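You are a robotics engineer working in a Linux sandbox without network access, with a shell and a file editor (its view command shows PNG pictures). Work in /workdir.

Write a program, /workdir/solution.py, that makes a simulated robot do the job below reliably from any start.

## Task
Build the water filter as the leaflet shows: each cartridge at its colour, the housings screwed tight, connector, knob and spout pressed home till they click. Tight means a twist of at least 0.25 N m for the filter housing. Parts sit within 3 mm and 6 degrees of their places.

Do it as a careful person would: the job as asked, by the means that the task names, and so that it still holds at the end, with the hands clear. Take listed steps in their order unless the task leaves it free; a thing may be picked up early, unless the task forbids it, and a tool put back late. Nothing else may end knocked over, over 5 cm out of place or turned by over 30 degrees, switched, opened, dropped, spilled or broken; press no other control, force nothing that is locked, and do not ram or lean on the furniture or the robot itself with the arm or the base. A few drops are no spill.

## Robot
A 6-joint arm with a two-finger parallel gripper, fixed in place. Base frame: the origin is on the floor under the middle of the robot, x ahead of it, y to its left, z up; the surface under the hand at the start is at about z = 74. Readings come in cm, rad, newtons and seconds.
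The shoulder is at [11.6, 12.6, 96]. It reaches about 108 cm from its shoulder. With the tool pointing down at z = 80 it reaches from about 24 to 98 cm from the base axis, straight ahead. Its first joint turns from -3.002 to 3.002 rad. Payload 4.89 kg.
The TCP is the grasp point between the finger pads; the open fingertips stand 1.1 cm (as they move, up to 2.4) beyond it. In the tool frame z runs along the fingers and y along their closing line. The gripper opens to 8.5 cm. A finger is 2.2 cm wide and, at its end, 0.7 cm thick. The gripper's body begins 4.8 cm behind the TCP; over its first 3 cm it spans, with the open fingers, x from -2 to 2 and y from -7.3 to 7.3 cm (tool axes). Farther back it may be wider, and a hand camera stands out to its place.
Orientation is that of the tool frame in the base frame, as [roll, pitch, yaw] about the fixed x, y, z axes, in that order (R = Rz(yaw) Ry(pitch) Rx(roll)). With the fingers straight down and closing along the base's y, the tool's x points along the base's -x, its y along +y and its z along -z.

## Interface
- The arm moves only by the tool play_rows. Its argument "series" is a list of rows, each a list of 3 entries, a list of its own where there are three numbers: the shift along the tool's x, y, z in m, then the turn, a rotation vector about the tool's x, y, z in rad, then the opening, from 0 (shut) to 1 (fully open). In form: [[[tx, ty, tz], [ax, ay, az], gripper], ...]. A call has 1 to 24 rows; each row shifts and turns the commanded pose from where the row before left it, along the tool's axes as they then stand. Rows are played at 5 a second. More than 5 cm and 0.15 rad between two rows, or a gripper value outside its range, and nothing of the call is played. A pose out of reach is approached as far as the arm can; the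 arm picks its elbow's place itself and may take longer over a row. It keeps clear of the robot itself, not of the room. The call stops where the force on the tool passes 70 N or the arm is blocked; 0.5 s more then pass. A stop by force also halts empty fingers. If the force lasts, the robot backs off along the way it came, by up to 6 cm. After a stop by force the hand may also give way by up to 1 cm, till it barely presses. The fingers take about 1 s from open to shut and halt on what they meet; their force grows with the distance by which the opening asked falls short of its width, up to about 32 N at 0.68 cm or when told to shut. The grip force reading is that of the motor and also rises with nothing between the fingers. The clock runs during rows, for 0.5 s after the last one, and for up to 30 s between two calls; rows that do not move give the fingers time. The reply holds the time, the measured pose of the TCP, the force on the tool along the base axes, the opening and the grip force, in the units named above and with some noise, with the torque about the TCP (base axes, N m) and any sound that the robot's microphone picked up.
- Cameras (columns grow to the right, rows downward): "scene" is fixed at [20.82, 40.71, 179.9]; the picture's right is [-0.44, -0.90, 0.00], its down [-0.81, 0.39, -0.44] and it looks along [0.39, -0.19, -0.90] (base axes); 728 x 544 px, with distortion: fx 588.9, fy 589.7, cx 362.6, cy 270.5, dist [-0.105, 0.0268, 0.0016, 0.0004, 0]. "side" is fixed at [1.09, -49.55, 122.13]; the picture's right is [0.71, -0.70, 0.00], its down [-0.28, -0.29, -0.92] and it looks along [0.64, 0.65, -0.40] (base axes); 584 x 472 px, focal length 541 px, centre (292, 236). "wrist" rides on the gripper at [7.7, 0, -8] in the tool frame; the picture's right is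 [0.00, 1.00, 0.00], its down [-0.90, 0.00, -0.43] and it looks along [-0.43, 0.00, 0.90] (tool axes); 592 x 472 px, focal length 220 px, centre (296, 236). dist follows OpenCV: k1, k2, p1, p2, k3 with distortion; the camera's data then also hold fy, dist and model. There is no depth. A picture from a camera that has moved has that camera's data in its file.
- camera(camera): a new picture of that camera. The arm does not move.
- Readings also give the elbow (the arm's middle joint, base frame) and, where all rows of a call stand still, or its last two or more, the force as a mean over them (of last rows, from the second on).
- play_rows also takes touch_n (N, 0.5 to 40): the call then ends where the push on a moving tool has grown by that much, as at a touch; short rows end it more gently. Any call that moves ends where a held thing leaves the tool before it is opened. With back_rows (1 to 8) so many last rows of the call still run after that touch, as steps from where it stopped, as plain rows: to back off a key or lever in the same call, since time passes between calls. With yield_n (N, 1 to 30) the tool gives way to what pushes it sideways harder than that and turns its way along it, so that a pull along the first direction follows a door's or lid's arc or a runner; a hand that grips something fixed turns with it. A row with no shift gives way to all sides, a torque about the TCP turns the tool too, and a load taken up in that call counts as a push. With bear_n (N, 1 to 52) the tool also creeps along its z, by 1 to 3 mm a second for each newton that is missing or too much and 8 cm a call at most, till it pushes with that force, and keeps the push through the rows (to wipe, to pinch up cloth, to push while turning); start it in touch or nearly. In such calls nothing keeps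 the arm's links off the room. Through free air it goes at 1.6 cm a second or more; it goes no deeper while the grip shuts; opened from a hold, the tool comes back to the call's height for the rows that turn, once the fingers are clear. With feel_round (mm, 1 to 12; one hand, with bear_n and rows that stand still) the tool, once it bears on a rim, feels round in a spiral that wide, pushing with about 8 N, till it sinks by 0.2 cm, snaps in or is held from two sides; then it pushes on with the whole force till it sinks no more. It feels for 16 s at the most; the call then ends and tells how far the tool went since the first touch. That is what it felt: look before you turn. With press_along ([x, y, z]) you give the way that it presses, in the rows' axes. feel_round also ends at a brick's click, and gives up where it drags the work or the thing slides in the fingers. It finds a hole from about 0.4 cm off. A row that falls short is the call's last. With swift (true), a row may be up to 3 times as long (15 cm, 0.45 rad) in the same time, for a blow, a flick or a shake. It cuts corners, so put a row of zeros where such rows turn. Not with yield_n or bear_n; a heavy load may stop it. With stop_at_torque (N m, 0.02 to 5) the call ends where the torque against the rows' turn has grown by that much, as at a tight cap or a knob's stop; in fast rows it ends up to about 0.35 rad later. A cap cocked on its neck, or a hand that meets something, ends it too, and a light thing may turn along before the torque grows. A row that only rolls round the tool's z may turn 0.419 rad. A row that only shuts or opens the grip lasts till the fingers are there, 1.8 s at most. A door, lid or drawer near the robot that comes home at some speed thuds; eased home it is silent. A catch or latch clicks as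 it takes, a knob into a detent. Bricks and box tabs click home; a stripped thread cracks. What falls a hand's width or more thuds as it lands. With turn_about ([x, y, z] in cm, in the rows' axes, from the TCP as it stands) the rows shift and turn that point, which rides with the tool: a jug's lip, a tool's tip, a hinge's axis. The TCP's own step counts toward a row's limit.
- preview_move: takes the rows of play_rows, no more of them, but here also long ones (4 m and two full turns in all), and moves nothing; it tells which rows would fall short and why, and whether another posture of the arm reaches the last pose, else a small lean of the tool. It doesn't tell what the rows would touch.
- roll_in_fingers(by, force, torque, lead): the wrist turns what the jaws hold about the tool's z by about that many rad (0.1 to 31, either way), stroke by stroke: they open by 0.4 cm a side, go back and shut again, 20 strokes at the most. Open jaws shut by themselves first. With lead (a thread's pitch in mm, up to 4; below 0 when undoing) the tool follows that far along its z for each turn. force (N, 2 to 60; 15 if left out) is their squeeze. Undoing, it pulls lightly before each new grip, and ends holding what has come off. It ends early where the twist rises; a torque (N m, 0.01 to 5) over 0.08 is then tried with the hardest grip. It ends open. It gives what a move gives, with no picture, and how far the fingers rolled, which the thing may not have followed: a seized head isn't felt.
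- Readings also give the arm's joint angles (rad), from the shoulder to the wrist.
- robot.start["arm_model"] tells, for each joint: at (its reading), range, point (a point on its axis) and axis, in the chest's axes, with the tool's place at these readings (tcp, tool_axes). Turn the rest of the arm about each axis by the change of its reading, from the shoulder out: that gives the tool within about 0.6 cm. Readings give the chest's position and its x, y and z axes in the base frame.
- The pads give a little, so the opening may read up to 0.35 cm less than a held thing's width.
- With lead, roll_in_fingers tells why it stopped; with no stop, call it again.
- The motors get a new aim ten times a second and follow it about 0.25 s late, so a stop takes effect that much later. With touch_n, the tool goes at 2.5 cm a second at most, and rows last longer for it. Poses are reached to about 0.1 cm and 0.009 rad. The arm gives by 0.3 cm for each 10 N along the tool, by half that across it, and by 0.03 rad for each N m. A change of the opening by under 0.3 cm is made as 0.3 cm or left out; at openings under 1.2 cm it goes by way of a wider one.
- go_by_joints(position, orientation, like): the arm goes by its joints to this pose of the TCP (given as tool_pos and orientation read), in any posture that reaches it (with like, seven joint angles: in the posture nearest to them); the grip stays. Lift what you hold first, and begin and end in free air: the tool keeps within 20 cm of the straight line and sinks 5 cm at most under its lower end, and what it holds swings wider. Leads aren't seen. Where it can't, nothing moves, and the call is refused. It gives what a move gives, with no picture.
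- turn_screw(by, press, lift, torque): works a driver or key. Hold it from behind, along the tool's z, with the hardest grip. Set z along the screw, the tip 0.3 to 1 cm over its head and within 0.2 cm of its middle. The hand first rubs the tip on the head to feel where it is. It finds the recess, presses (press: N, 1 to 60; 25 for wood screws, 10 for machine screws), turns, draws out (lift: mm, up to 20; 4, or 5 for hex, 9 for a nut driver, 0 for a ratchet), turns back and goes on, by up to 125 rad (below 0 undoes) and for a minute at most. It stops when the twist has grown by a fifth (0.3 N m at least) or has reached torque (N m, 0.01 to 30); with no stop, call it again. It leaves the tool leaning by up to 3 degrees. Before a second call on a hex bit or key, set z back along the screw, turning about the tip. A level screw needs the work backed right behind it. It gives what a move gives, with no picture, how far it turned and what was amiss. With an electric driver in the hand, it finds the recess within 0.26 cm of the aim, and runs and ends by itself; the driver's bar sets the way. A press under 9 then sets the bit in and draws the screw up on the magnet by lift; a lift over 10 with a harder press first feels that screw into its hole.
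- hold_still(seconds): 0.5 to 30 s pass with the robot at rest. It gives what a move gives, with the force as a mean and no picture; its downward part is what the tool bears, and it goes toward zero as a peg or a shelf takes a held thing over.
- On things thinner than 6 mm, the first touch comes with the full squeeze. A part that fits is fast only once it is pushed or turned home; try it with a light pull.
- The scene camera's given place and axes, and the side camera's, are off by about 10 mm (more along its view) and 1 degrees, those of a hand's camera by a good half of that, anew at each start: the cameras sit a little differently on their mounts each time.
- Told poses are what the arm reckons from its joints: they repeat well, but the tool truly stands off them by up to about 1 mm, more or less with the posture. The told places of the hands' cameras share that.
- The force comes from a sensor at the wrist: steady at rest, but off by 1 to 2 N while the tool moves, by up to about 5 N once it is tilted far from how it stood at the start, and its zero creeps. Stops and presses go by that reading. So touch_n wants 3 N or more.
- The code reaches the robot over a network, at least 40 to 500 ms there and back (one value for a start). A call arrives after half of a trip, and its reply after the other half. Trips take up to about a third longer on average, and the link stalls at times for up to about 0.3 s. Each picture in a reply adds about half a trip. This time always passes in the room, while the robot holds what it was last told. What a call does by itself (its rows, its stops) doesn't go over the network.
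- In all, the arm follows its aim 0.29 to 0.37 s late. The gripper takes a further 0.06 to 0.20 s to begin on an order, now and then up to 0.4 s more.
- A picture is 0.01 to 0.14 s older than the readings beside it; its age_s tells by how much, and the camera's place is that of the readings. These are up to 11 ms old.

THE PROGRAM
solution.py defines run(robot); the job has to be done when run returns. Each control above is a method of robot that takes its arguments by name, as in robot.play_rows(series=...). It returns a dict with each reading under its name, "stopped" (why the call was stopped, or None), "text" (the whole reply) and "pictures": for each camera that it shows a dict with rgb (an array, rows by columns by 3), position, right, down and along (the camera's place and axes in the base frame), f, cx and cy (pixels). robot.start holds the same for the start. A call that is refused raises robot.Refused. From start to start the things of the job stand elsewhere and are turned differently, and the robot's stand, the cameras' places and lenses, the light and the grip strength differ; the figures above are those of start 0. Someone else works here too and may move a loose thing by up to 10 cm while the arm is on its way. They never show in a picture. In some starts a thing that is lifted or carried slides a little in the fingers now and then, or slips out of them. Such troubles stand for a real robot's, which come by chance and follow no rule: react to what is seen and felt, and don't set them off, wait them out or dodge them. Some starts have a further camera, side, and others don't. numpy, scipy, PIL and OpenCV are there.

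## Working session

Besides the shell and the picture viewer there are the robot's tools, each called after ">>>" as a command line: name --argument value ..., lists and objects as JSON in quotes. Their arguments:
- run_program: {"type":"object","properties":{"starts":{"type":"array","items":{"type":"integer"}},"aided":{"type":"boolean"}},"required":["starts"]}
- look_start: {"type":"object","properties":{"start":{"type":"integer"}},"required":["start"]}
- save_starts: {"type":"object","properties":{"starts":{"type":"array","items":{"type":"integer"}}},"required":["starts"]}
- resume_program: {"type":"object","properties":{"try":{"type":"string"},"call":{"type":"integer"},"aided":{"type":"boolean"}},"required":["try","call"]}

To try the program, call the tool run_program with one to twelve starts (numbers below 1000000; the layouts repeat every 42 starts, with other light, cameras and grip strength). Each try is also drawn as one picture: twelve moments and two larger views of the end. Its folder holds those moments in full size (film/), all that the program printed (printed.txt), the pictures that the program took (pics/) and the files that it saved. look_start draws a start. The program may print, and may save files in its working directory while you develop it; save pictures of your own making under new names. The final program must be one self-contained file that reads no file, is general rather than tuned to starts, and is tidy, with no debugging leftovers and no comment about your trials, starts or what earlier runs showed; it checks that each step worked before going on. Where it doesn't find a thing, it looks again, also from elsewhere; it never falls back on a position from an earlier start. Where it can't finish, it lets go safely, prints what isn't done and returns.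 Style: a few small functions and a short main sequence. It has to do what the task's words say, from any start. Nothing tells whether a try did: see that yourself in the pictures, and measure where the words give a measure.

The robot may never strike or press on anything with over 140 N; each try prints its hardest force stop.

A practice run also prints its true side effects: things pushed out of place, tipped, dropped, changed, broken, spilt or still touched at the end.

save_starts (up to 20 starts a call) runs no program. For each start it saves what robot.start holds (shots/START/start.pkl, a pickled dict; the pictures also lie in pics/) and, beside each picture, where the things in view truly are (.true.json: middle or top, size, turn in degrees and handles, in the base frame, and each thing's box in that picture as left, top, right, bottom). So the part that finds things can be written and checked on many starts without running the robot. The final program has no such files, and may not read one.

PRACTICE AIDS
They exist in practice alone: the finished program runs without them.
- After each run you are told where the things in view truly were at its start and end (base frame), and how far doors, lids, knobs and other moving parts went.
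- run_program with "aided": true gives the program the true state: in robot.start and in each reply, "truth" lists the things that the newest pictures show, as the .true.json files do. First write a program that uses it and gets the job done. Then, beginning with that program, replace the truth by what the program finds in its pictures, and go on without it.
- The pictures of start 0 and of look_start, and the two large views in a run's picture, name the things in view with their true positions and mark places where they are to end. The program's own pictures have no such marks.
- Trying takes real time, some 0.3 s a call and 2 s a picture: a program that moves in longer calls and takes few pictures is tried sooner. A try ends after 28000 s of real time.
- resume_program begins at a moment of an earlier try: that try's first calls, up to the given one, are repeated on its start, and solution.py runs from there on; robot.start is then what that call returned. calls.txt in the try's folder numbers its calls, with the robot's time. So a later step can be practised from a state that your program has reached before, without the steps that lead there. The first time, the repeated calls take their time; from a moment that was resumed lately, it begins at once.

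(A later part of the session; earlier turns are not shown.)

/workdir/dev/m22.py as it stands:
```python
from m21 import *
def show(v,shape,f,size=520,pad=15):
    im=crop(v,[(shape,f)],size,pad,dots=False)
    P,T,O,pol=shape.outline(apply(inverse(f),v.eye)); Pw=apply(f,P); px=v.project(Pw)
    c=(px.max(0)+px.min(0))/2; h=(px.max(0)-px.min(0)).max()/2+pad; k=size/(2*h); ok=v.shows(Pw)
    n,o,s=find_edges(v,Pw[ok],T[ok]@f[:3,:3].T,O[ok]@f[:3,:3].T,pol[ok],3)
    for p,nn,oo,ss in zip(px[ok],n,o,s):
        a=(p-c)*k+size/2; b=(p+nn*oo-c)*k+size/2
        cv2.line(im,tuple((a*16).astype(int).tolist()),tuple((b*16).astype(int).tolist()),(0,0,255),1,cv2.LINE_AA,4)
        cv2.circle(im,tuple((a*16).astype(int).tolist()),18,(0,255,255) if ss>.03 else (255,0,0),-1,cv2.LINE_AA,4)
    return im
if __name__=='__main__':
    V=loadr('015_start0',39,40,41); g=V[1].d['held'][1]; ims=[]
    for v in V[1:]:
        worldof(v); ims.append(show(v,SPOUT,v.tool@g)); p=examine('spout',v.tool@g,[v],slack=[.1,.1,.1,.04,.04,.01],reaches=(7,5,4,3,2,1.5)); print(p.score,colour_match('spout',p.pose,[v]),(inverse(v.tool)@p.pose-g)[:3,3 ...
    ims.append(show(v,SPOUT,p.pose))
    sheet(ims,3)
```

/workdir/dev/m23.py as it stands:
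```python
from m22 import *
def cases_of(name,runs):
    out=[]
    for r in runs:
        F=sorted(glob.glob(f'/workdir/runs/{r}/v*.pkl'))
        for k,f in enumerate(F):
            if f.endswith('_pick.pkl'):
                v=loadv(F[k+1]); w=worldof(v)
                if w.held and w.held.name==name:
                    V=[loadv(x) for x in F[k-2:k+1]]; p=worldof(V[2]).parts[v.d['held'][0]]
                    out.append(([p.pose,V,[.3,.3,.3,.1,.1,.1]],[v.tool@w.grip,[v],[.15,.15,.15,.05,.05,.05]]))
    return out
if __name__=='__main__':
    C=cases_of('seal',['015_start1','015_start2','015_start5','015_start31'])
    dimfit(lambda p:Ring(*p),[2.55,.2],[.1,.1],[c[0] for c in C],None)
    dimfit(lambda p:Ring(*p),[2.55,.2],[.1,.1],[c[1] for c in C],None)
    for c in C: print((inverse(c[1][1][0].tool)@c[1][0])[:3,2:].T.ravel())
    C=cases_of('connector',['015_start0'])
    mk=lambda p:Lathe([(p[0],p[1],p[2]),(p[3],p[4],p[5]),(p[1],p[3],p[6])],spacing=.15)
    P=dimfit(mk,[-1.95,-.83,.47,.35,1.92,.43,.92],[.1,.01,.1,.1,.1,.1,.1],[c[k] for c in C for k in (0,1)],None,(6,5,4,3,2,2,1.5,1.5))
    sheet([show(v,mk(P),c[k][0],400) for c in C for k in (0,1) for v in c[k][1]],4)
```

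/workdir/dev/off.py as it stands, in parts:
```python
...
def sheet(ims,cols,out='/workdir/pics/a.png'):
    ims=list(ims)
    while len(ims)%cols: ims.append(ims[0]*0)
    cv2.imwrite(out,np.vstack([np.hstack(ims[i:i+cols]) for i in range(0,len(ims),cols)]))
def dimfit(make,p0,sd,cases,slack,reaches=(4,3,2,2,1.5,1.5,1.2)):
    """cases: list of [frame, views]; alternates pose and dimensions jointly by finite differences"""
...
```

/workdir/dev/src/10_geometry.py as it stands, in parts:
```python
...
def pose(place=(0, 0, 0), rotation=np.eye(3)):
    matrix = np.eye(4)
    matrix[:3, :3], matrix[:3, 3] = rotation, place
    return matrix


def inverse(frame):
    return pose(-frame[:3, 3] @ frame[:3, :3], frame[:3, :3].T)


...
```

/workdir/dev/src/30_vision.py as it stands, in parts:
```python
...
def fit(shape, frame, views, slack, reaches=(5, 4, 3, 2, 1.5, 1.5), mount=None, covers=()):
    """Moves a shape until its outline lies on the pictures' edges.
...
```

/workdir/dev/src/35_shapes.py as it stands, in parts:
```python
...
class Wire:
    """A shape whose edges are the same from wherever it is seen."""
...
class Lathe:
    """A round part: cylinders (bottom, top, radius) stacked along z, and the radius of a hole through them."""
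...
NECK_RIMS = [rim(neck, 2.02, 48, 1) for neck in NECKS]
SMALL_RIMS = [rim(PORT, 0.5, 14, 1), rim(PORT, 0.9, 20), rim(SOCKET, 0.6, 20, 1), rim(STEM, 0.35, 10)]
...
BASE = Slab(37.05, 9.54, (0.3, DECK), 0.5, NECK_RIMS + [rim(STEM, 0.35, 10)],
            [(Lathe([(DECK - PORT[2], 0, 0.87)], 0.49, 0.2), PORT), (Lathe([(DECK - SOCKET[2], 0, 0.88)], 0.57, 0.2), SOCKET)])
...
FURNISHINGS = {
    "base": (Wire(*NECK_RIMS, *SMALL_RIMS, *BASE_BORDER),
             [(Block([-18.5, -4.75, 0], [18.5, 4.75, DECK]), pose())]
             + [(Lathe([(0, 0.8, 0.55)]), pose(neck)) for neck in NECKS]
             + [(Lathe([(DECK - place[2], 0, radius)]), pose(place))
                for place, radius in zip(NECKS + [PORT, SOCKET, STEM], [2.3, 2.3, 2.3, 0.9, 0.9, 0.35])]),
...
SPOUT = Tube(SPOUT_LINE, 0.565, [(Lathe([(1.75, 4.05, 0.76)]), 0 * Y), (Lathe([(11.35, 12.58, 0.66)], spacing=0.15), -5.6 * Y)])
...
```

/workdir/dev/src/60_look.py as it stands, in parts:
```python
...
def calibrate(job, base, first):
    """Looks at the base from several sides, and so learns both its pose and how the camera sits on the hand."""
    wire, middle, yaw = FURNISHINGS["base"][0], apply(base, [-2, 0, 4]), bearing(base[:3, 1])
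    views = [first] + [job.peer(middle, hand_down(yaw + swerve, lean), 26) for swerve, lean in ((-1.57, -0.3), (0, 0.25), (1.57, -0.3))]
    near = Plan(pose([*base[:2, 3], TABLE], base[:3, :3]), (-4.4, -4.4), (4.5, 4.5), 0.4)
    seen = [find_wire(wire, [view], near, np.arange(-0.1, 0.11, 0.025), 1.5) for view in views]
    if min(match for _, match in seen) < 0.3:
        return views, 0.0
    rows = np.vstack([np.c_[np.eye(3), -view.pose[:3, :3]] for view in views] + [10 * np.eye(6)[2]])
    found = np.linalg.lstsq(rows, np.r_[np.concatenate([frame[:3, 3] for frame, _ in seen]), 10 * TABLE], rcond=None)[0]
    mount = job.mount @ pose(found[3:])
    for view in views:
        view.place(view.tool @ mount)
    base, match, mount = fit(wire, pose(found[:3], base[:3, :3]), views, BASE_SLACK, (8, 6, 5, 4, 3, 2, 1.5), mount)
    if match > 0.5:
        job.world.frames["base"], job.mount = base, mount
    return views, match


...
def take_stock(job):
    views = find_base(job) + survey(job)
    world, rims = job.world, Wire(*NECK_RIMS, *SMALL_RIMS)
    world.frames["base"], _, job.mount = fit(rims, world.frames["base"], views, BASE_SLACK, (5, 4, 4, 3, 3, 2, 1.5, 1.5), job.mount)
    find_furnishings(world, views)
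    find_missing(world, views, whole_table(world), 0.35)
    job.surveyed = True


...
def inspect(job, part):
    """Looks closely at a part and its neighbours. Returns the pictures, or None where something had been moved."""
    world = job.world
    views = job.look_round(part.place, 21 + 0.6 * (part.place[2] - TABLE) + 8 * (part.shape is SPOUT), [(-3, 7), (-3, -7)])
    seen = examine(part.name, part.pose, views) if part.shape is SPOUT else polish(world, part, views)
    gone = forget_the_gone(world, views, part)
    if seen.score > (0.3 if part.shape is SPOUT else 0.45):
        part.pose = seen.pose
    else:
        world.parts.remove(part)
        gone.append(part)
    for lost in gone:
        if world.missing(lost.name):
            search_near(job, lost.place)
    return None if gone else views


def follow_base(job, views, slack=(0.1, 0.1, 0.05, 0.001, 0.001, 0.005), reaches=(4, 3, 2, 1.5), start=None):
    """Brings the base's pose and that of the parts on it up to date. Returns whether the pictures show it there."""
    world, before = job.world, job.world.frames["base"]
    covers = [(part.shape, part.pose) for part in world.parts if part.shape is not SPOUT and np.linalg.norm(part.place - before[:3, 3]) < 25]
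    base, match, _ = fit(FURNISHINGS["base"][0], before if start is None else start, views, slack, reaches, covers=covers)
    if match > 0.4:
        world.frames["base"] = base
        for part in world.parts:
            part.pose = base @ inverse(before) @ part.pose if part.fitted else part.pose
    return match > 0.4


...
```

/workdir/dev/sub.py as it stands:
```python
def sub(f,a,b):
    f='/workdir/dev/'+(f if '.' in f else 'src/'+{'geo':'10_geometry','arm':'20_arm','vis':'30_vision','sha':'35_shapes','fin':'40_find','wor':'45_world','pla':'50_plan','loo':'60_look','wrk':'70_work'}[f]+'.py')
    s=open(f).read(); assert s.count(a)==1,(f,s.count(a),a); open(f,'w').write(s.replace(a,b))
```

```bash
cd /workdir/dev; python3 - <<'E'
from sub import sub
sub('loo','''    base, match, mount = fit(wire, pose(found[:3], base[:3, :3]),''','''    base, match, mount = fit(BASE, pose(found[:3], base[:3, :3]),''')
sub('loo','''    world, rims = job.world, Wire(*NECK_RIMS, *SMALL_RIMS)
    world.frames["base"], _, job.mount = fit(rims,''','''    world = job.world
    world.frames["base"], _, job.mount = fit(BASE,''')
sub('loo','''for part in world.parts if part.shape is not SPOUT and np.linalg.norm(part.place - before[:3, 3]) < 25]
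    base, match, _ = fit(FURNISHINGS["base"][0], before''','''for part in world.parts if np.linalg.norm(part.place - before[:3, 3]) < 25]
    base, match, _ = fit(BASE, before''')
E
cat > m30.py <<'E'
from m23 import *
R=[f'016_start{s}' for s in (1,2,3,4,6,7,8,9,10,11)]
C=cases_of('connector',R); print(len(C))
mk=lambda p:Lathe([(p[0],p[1],p[2]),(p[3],p[4],p[5]),(p[1],p[3],p[6])],spacing=.15)
p0=[-2.03,-.83,.5,.32,1.86,.43,.89]
P=dimfit(mk,p0,[.1,.01,.1,.1,.1,.1,.1],[c[0] for c in C],None,(4,3,2,2,1.5,1.5))
H=[]
for c in C:
    v=c[1][1][0]; H.append([c[1][0],[v],[.04,.04,.04,.03,.03,.03]])
P=dimfit(mk,p0,[.1,.05,.1,.1,.1,.1,.1],H,None,(5,4,3,2,2,1.5,1.5))
for c,h in zip(C,H): v=h[1][0]; print(v.name[18:32],(inverse(v.tool)@h[0])[:3,3]-(inverse(v.tool)@c[1][0])[:3,3],round(v.opening,2))
sheet([show(h[1][0],mk(P),h[0],260) for h in H],6)
E
timeout 400 python3 m30.py
```

```text
20
dims [-2.018 -0.829  0.493  0.303  1.811  0.459  0.873] sd [0.014 0.01  0.005 0.012 0.013 0.005 0.004] match 0.84
dims [-1.997 -0.779  0.478  0.299  1.805  0.414  0.881] sd [0.015 0.014 0.006 0.012 0.012 0.006 0.01 ] match 0.81
start1/v120_se [-0.014  0.019 -0.011] 1.77
start1/v124_li [0.018 0.01  0.013] 1.77
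start2/v130_se [-0.033 -0.01  -0.021] 1.77
start2/v134_li [-0.009 -0.008 -0.016] 1.77
start3/v113_li [-0.007  0.009 -0.001] 1.77
start4/v114_se [-0.021  0.006 -0.016] 1.77
start4/v118_se [ 0.003 -0.027  0.001] 1.77
start4/v131_li [ 0.     0.008 -0.004] 1.77
start4/v149_li [-0.016  0.01  -0.013] 1.81
start6/v120_se [ 0.001 -0.004  0.001] 1.76
start6/v124_li [0.012 0.011 0.016] 1.8
start7/v127_se [-0.027 -0.003 -0.017] 1.76
start7/v131_li [ 0.042 -0.     0.038] 1.76
start8/v201_li [ 0.023 -0.007  0.02 ] 1.8
start8/v223_li [-0.019 -0.    -0.01 ] 1.8
start9/v123_li [ 0.003 -0.011  0.002] 1.77
start9/v133_li [-0.043 -0.02  -0.03 ] 1.77
start10/v110_s [-0.007 -0.019 -0.007] 1.73
start10/v114_l [-0.018 -0.02  -0.011] 1.77
start11/v106_l [-0.05   0.    -0.051] 1.8
```

View /workdir/pics/a.png

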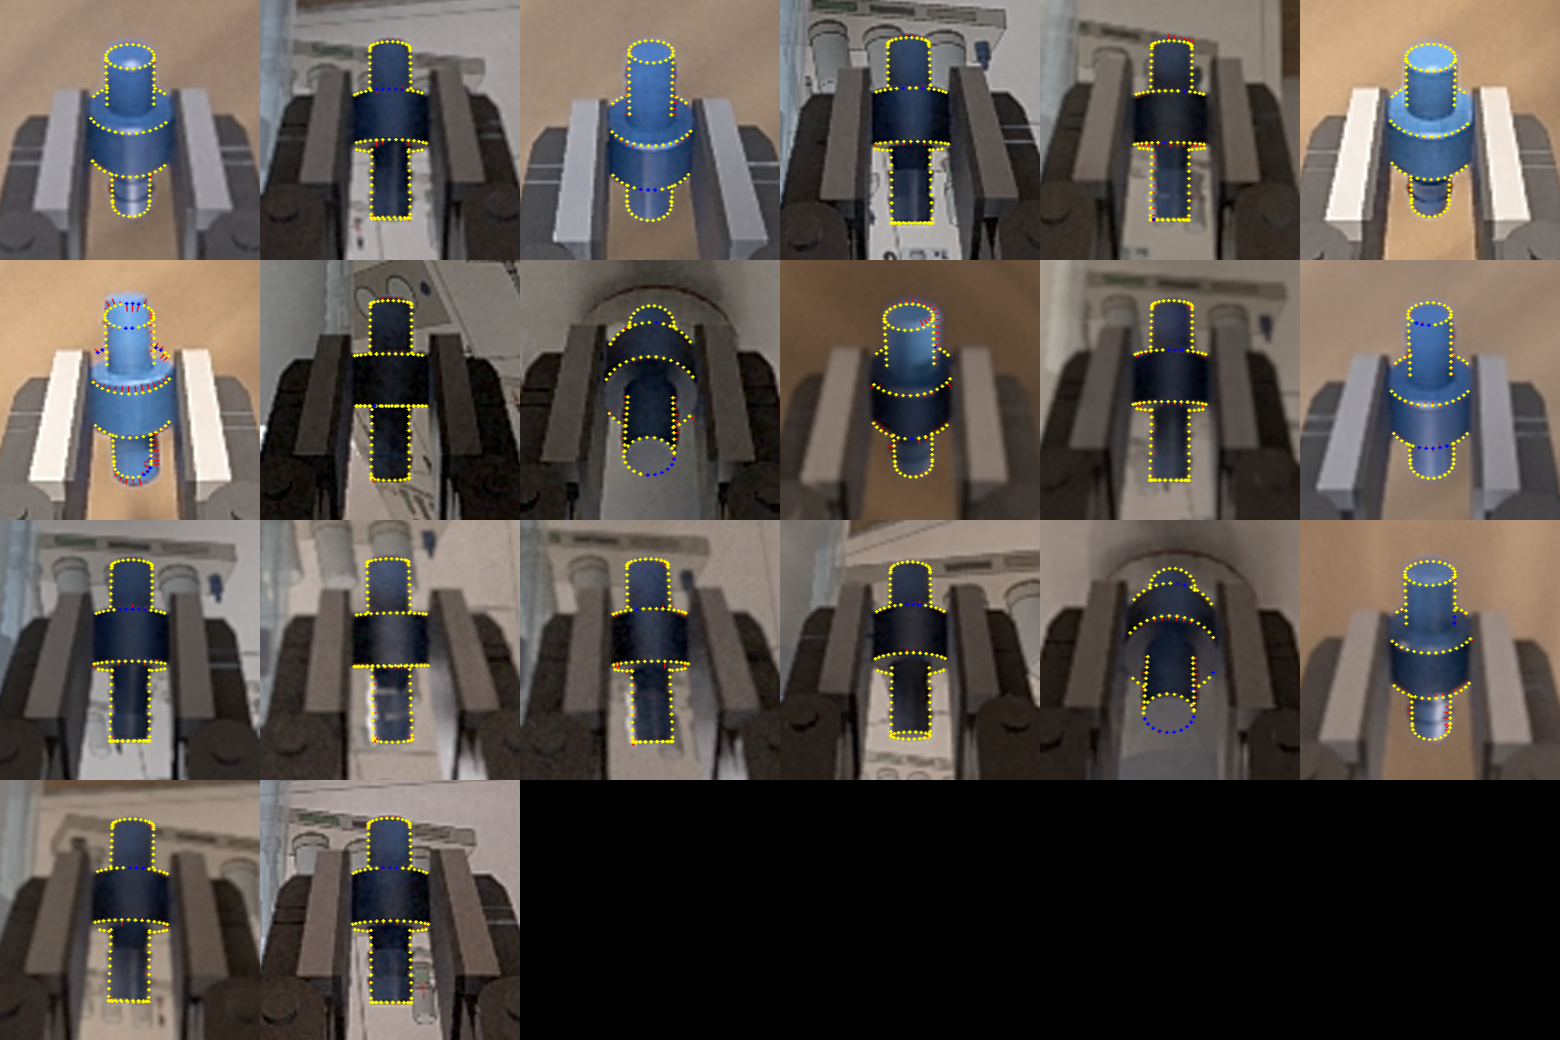

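```bash
cd /workdir; wc -l dev/src/*.py; cat dev/src/10_geometry.py dev/src/20_arm.py dev/src/30_vision.py
```

```text
   86 dev/src/10_geometry.py
  143 dev/src/20_arm.py
  150 dev/src/30_vision.py
  234 dev/src/35_shapes.py
   59 dev/src/40_find.py
  197 dev/src/45_world.py
  149 dev/src/50_plan.py
  243 dev/src/60_look.py
  293 dev/src/70_work.py
 1554 total
"""Builds the water filter: seals, cartridges, caps, housings, knob, connector, collar, spout.

Lengths are in cm, angles in rad and forces in N. A pose is a 4 x 4 matrix in the robot's base frame.
"""
from collections import namedtuple
from functools import lru_cache
from itertools import product

import cv2
import numpy as np
from scipy import ndimage
from scipy.spatial.transform import Rotation

X, Y, Z = np.eye(3)
TABLE = 74.0
BOARD = 1.0


class Setback(Exception):
    """A step went wrong in a way that another attempt may mend."""


# ---------------------------------------------------------------- geometry

def unit(v):
    return v / (np.linalg.norm(v, axis=-1, keepdims=True) + 1e-12)


def turn(vector):
    return Rotation.from_rotvec(vector).as_matrix()


def turn_vector(rotation):
    return Rotation.from_matrix(rotation).as_rotvec()


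def heading(angle):
    return np.array([np.cos(angle), np.sin(angle), 0.0])


def bearing(v):
    return np.arctan2(v[1], v[0])


def angle_between(a, b):
    return np.arccos(np.clip(unit(a) @ unit(b), -1, 1))


def pose(place=(0, 0, 0), rotation=np.eye(3)):
    matrix = np.eye(4)
    matrix[:3, :3], matrix[:3, 3] = rotation, place
    return matrix


def inverse(frame):
    return pose(-frame[:3, 3] @ frame[:3, :3], frame[:3, :3].T)


def apply(frame, points):
    return np.asarray(points) @ frame[:3, :3].T + frame[:3, 3]


def shifted(frame, shift):
    return pose(frame[:3, 3] + shift, frame[:3, :3])


def swing(a, b):
    """The smallest rotation that takes direction a to direction b."""
    normal = np.cross(a, b)
    if np.linalg.norm(normal) < 1e-6:
        normal = np.cross(a, [0.6, 0.8, 0.01])
    return turn(unit(normal) * angle_between(a, b))


def along(place, axis):
    return pose(place, swing(Z, axis))


def between(a, b, share):
    rotation = a[:3, :3] @ turn(share * turn_vector(a[:3, :3].T @ b[:3, :3]))
    return pose(a[:3, 3] + share * (b[:3, 3] - a[:3, 3]), rotation)


def hand_down(yaw, lean=0.0):
    """Tool axes with the fingers down, the camera facing the bearing yaw and the fingers leaning that way."""
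    return turn(yaw * Z) @ turn(-lean * Y) @ np.diag([-1.0, 1.0, -1.0])


# ---------------------------------------------------------------- the arm

FULL_OPENING = 8.5
SHOULDER = np.array([6.0, 0.0, 96.0])
REACH = 80.8
ROLL_LIMIT = 2.95
HAND_BALLS = np.array([[8.3, 0, -9.7, 2.6], [5.3, 0, -12, 1.6], [-5, 0, -11.3, 2.5]] + [[0, 0, z, 4.1] for z in (-12.5, -15, -18, -21)])


def tip_depth(opening):
    """How far the fingertips stand beyond the TCP."""
    return np.sqrt(5.75 ** 2 - (opening / 2 - 0.57) ** 2) - 3.3


def wrist_joints(place, pointing):
    """The middles of the three wrist joints, from the forearm out, for a TCP and the way that the fingers point."""
    last = place - 24.2 * pointing
    span = last - SHOULDER
    side = heading(bearing(span) - np.arcsin(13.4 / max(np.hypot(*span[:2]), 14)) + np.pi / 2)
    middle = last - 10 * unit(np.cross(pointing, side))
    return np.array([middle - 13.4 * side, middle, last])


def roll_of(goal):
    """The last joint's angle at a tool pose."""
    _, middle, last = wrist_joints(goal[:3, 3], goal[:3, 2])
    return np.arctan2((last - middle) @ goal[:3, 1], (middle - last) @ goal[:3, 0])


def rolled(place, pointing, roll):
    """The tool pose with the last joint at a given angle."""
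    _, middle, last = wrist_joints(place, pointing)
    x = turn(roll * pointing) @ unit(middle - last)
    return pose(place, np.array([x, np.cross(pointing, x), pointing]).T)


def overreach(goal):
    return np.linalg.norm(wrist_joints(goal[:3, 3], goal[:3, 2])[0] - SHOULDER) - REACH


def arm_balls(tool):
    """Balls (x, y, z, radius) that cover the hand's body and camera, the wrist and the forearm, in that order."""
    first, middle, last = wrist_joints(tool[:3, 3], tool[:3, 2])
    span = np.linalg.norm(first - SHOULDER)
    way, part = (first - SHOULDER) / span, (42.5 ** 2 - 39.2 ** 2 + span ** 2) / (2 * span)
    elbow = SHOULDER + part * way + np.sqrt(max(42.5 ** 2 - part ** 2, 0)) * unit(Z - way[2] * way)
    links = [last, 1.3 * last - 0.3 * middle, middle, 1.2 * middle - 0.2 * first, (middle + first) / 2, *np.linspace(first, elbow, 8)]
    return np.vstack([np.c_[apply(tool, HAND_BALLS[:, :3]), HAND_BALLS[:, 3]], np.c_[links, np.full(len(links), 5.5)]])


def reachable(goal, spare=0.0):
    """Whether the arm gets there, with some room to spare between its own links."""
    if not 16 + 4 * spare - REACH < overreach(goal) < 0 or abs(roll_of(goal)) > ROLL_LIMIT - 0.05 * spare:
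        return False
    balls = arm_balls(goal)
    hand, forearm = balls[:len(HAND_BALLS)], balls[-8:]
    apart = np.linalg.norm(hand[:, None, :3] - forearm[:, :3], axis=2) - hand[:, 3:] - forearm[:, 3]
    return apart.min() > 0.3 + 0.5 * spare and (np.hypot(*(balls[:-7] - [*SHOULDER, 0])[:, :2].T) - balls[:-7, 3]).min() > 11 + spare


def drawn_in(goal, spare=0.0):
    """The pose, drawn level toward the robot as far as the arm's reach asks."""
    while overreach(goal) > -spare and np.hypot(*goal[:2, 3]) > 40:
        goal = shifted(goal, -0.4 * heading(bearing(goal[:3, 3] - SHOULDER)))
    return goal


def line(start, goal, step=4.3, swivel=0.13):
    """Poses along a straight move, on which the last joint turns evenly and so never passes its ends."""
    rolls = roll_of(start), roll_of(goal)
    tilt = turn_vector(swing(start[:3, 2], goal[:3, 2]))
    count = int(np.linalg.norm(goal[:3, 3] - start[:3, 3]) / step) + 1
    while True:
        poses = [start] + [rolled(start[:3, 3] + share * (goal[:3, 3] - start[:3, 3]), turn(share * tilt) @ start[:3, 2],
                                  rolls[0] + share * (rolls[1] - rolls[0])) for share in np.arange(1, count + 1) / count]
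        widest = max(np.linalg.norm(turn_vector(a[:3, :3].T @ b[:3, :3])) for a, b in zip(poses, poses[1:]))
        if widest <= swivel:
            return poses[1:]
        count = max(count + 1, int(count * widest / swivel))


class Arm:
    """Plays poses as rows, and keeps the commanded pose and the latest readings."""

    def __init__(self, robot):
        self.robot = robot
        self.asked, self.clicks = FULL_OPENING, 0
        self.read(robot.start)
        self.aim = self.pose

    def read(self, reply):
        self.reply = reply
        self.pose = pose(reply["tool_pos"], Rotation.from_euler("xyz", reply["orientation"]).as_matrix())
        self.opening, self.twist = reply["opening"], reply["wrist_torque"][2]
        self.clicks += "snap" in reply["text"] or "click" in reply["text"]

    def play(self, poses, **options):
        """Plays one row for each pose. Returns why it stopped, or None."""
        for first in range(0, len(poses), 24):
            rows = []
            for goal in poses[first:first + 24]:
                change = inverse(self.aim) @ goal
                rows.append([(change[:3, 3] / 100).tolist(), turn_vector(change[:3, :3]).tolist(), float(self.asked / FULL_OPENING)])
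                self.aim = goal
            self.read(self.robot.play_rows(series=rows, **options))
            astray = "bear_n" not in options and (np.linalg.norm(self.pose[:3, 3] - self.aim[:3, 3]) > 0.8
                                                  or np.abs(self.pose - self.aim)[:3, :3].max() > 0.03)
            stop = self.reply["stopped"] or ("the arm fell short" if astray else None)
            self.aim = self.pose if stop or "bear_n" in options else between(self.aim, self.pose, 0.6)
            if stop:
                return stop
        return None

    def move(self, *goals):
        """Goes through free air, with a short rest at each corner."""
        poses = [self.aim]
        for goal in goals:
            if not np.allclose(goal, poses[-1], atol=1e-3):
                poses += line(poses[-1], goal) + [goal]
        stop = self.play(poses[1:] or poses)
        if stop:
            raise Setback(f"a move was cut short ({stop})")

    def settle(self, goal):
        """Goes to a pose, and corrects what is left of the arm's own error."""
        self.move(goal)
        if np.linalg.norm((self.pose - goal)[:2, 3]) > 0.06:
            self.move(goal)

    def feel(self, goal, force, step=0.5):
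        """Goes slowly toward a pose. Returns whether something met the hand on the way."""
        return bool(self.play(line(self.aim, goal, step) + [goal], touch_n=force))

    def roll(self, angle, pace, **options):
        """Turns the tool about its own axis."""
        count = int(abs(angle) / pace) + 1
        return self.play([self.aim @ pose(rotation=turn(angle * k / count * Z)) for k in range(1, count + 1)], **options)

    def grip(self, opening):
        self.asked = min(opening, FULL_OPENING)
        self.play([self.aim])


# ---------------------------------------------------------------- pictures and outline fitting

PALM_EDGE = np.array([2.0, 0.0, -4.8])


def gripper_links(opening):
    """The gripper's links on the +y side as (y0, z0, y1, z1, radius, half width in x), in the tool frame."""
    y, tip = opening / 2, tip_depth(opening)
    swung = np.arcsin((y - 0.57) / 5.75)
    knuckle = (3.06 + 3.18 * np.cos(0.57 - swung), -8.35 + 3.18 * np.sin(0.57 - swung))
    return [(y + 0.37, tip - 0.37, y + 0.37, tip - 3.75, 0.37, 1.1),
            (y + 0.7, tip - 2.6, y + 2.55, tip - 5.1, 0.55, 1.4),
            (y + 2.55, tip - 5.1, *knuckle, 0.6, 1.4),
            (*knuckle, 3.06, -8.35, 0.6, 1.4),
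            (y + 0.75, tip - 4.45, 1.32, -7.75, 0.6, 1.95)]


def link_corners(opening):
    for y0, z0, y1, z1, radius, width in gripper_links(opening):
        way = unit(np.array([0, y1 - y0, z1 - z0])) * radius
        across = np.cross(X, way)
        ends = [np.array([0, y0, z0]) - way, np.array([0, y1, z1]) + way]
        corners = np.array([end + a * across + b * width * X for end in ends for a in (1, -1) for b in (1, -1)])
        yield corners
        yield corners * [1, -1, 1]


def camera_pose(picture):
    axes = np.array([picture["right"], picture["down"], picture["along"]]).T
    return pose(picture["position"], Rotation.from_matrix(axes).as_matrix())


class View:
    """A picture with its camera. For the hand's camera, the tool pose, the mount and the opening are given."""

    def __init__(self, picture, tool=None, mount=None, opening=0.0):
        self.focal = np.array([picture["f"], picture.get("fy", picture["f"])])
        self.centre = np.array([picture["cx"], picture["cy"]]) - 0.5
        self.rgb = np.ascontiguousarray(picture["rgb"])
        if "dist" in picture:
            matrix = np.array([[self.focal[0], 0, self.centre[0]], [0, self.focal[1], self.centre[1]], [0, 0, 1]])
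            self.rgb = cv2.undistort(self.rgb, matrix, np.array(picture["dist"], float))
        self.image = cv2.GaussianBlur(np.sqrt(self.rgb.astype(np.float32) / 255), (0, 0), 0.6)
        self.tool, self.opening = tool, opening
        self.place(camera_pose(picture) if tool is None else tool @ mount)

    def place(self, camera):
        self.pose, self.eye = camera, camera[:3, 3]
        self.free = np.ones(self.rgb.shape[:2], np.uint8)
        if self.tool is not None:
            for corners in link_corners(self.opening):
                hull = cv2.convexHull(self.project(apply(self.tool, corners)).clip(-3000, 3000).astype(np.int32))
                cv2.fillConvexPoly(self.free, hull, 0)
            self.free = cv2.erode(self.free, np.ones((7, 7), np.uint8))

    def project(self, points):
        local = (points - self.eye) @ self.pose[:3, :3]
        return local[..., :2] / np.maximum(local[..., 2:], 0.3) * self.focal + self.centre

    def shows(self, points):
        """Which points lie in the picture and not behind the fingers."""
        pixels, size = self.project(points), np.array(self.rgb.shape[1::-1])
        inside = ((pixels > 3) & (pixels < size - 4)).all(-1)
        column, row = np.moveaxis(pixels.clip(0, size - 1).astype(int), -1, 0)
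        clear = self.free[row, column] > 0
        if self.tool is not None:
            clear |= np.abs(apply(inverse(self.tool), points)[..., 1]) < self.opening / 2 - 0.1
            clear &= row < self.project(apply(self.tool, PALM_EDGE))[1]
        return inside & clear


def sample(image, pixels, method=cv2.INTER_LINEAR):
    """The image's values at an array of pixels of any shape."""
    flat = pixels.reshape(-1, 2).astype(np.float32)
    count = len(flat)
    flat = np.resize(flat, (count // 1024 + 1, 1024, 2)) if count else np.zeros((1, 1, 2), np.float32)
    values = cv2.remap(image, flat, None, method, borderMode=cv2.BORDER_REPLICATE)
    return values.reshape(-1, *image.shape[2:])[:count].reshape(*pixels.shape[:-1], *image.shape[2:])


def circle(centre, radius, count):
    """Points of a level circle and their outward directions."""
    angles = (np.arange(count) + 0.5) * 2 * np.pi / count
    outward = np.c_[np.cos(angles), np.sin(angles), np.zeros(count)]
    return np.asarray(centre) + radius * outward, outward


def find_edges(view, points, tangents, outward, polarity, reach):
    """For each outline point: the normal in the picture, the offset along it to the best edge, and its strength."""
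    pixels = view.project(points)
    way = unit(view.project(points + 0.01 * tangents) - pixels)
    normal = way[:, ::-1] * [1, -1]
    normal *= np.where(((view.project(points + 0.01 * outward) - pixels) * normal).sum(1) < 0, -1, 1)[:, None]
    steps = np.arange(-reach - 0.75, reach + 0.76, 0.25)
    lines = pixels[:, None] + steps[:, None] * normal[:, None]
    colours = sum(sample(view.image, lines + k * way[:, None], cv2.INTER_CUBIC) for k in (-1, 0, 1)) / 3
    slope, steps = colours[:, 4:] - colours[:, :-4], steps[2:-2]
    strength = np.linalg.norm(slope, axis=2) * (slope.sum(2) * polarity[:, None] >= 0)
    peaks = (strength[:, 1:-1] >= strength[:, :-2]) & (strength[:, 1:-1] > strength[:, 2:])
    merit = peaks * np.sqrt(strength[:, 1:-1]) * np.exp(-0.7 * (steps[1:-1] / reach) ** 2)
    best, index = merit.argmax(1) + 1, np.arange(len(points))
    before, peak, after = (strength[index, best + k] for k in (-1, 0, 1))
    offset = steps[best] + np.clip(0.125 * (before - after) / (before - 2 * peak + after - 1e-9), -0.25, 0.25)
    return normal, offset, peak * (merit.max(1) > 0)


def edge_equations(shape, frame, view, reach, covers=()):
    """Offsets to the outline's edges in pixels, their weights, and their slopes for moves of thing and camera."""
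    points, tangents, outward, polarity = shape.outline(apply(inverse(frame), view.eye))
    seen = view.shows(apply(frame, points))
    for cover, place in covers:
        seen &= ~cover.hides(apply(inverse(place) @ frame, points), apply(inverse(place), view.eye))
    points, rotation = apply(frame, points[seen]), frame[:3, :3]
    normal, offset, strength = find_edges(view, points, tangents[seen] @ rotation.T, outward[seen] @ rotation.T, polarity[seen], reach)
    local = apply(inverse(view.pose), points)
    slope = normal * view.focal / local[:, 2:]
    slope = np.c_[slope, -(slope * local[:, :2]).sum(1) / local[:, 2]]
    moved = slope @ view.pose[:3, :3].T
    slopes = np.c_[moved, np.cross(points - frame[:3, 3], moved), -slope, -np.cross(local, slope)]
    return offset, np.clip((strength - 0.008) / 0.04, 0, 1), slopes


def fit(shape, frame, views, slack, reaches=(5, 4, 3, 2, 1.5, 1.5), mount=None, covers=()):
    """Moves a shape until its outline lies on the pictures' edges.

    slack tells how far it may shift and turn about the base axes, as six standard deviations or as a covariance.
    With a mount, the hand camera's place is fitted too. covers are round things, as (shape, pose), that may hide
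    edges. Returns the pose, the share of the outline that lies on edges, and the mount.
    """
    stiffness = np.diag(np.r_[np.zeros(6), [1.0] * 3, [2500.0] * 3] * (1 if mount is not None else 1e12))
    stiffness[:6, :6] = np.linalg.inv(slack if np.ndim(slack) == 2 else np.diag(np.square(slack)))
    total, match = np.zeros(12), 0.0
    for reach in reaches:
        offset, weight, slopes = map(np.concatenate, zip(*(edge_equations(shape, frame, view, reach, covers) for view in views)))
        if len(offset) < 12:
            return frame, 0.0, mount
        change = np.zeros(12)
        for scale in np.array([1, 0.5, 0.3, 0.3]) * reach:
            trust = 0.5 * weight / (1 + ((offset - slopes @ change) / scale) ** 2) ** 2
            change = np.linalg.solve(slopes.T @ (slopes * trust[:, None]) + stiffness, slopes.T @ (trust * offset) - stiffness @ total)
        total += change
        match = np.mean(weight * (np.abs(offset - slopes @ change) < 0.9))
        frame = pose(frame[:3, 3] + change[:3], turn(change[3:6]) @ frame[:3, :3])
        if mount is not None:
            mount = mount @ pose(change[6:9], turn(change[9:]))
            for view in views:
                view.place(view.tool @ mount)
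    return frame, match, mount
```

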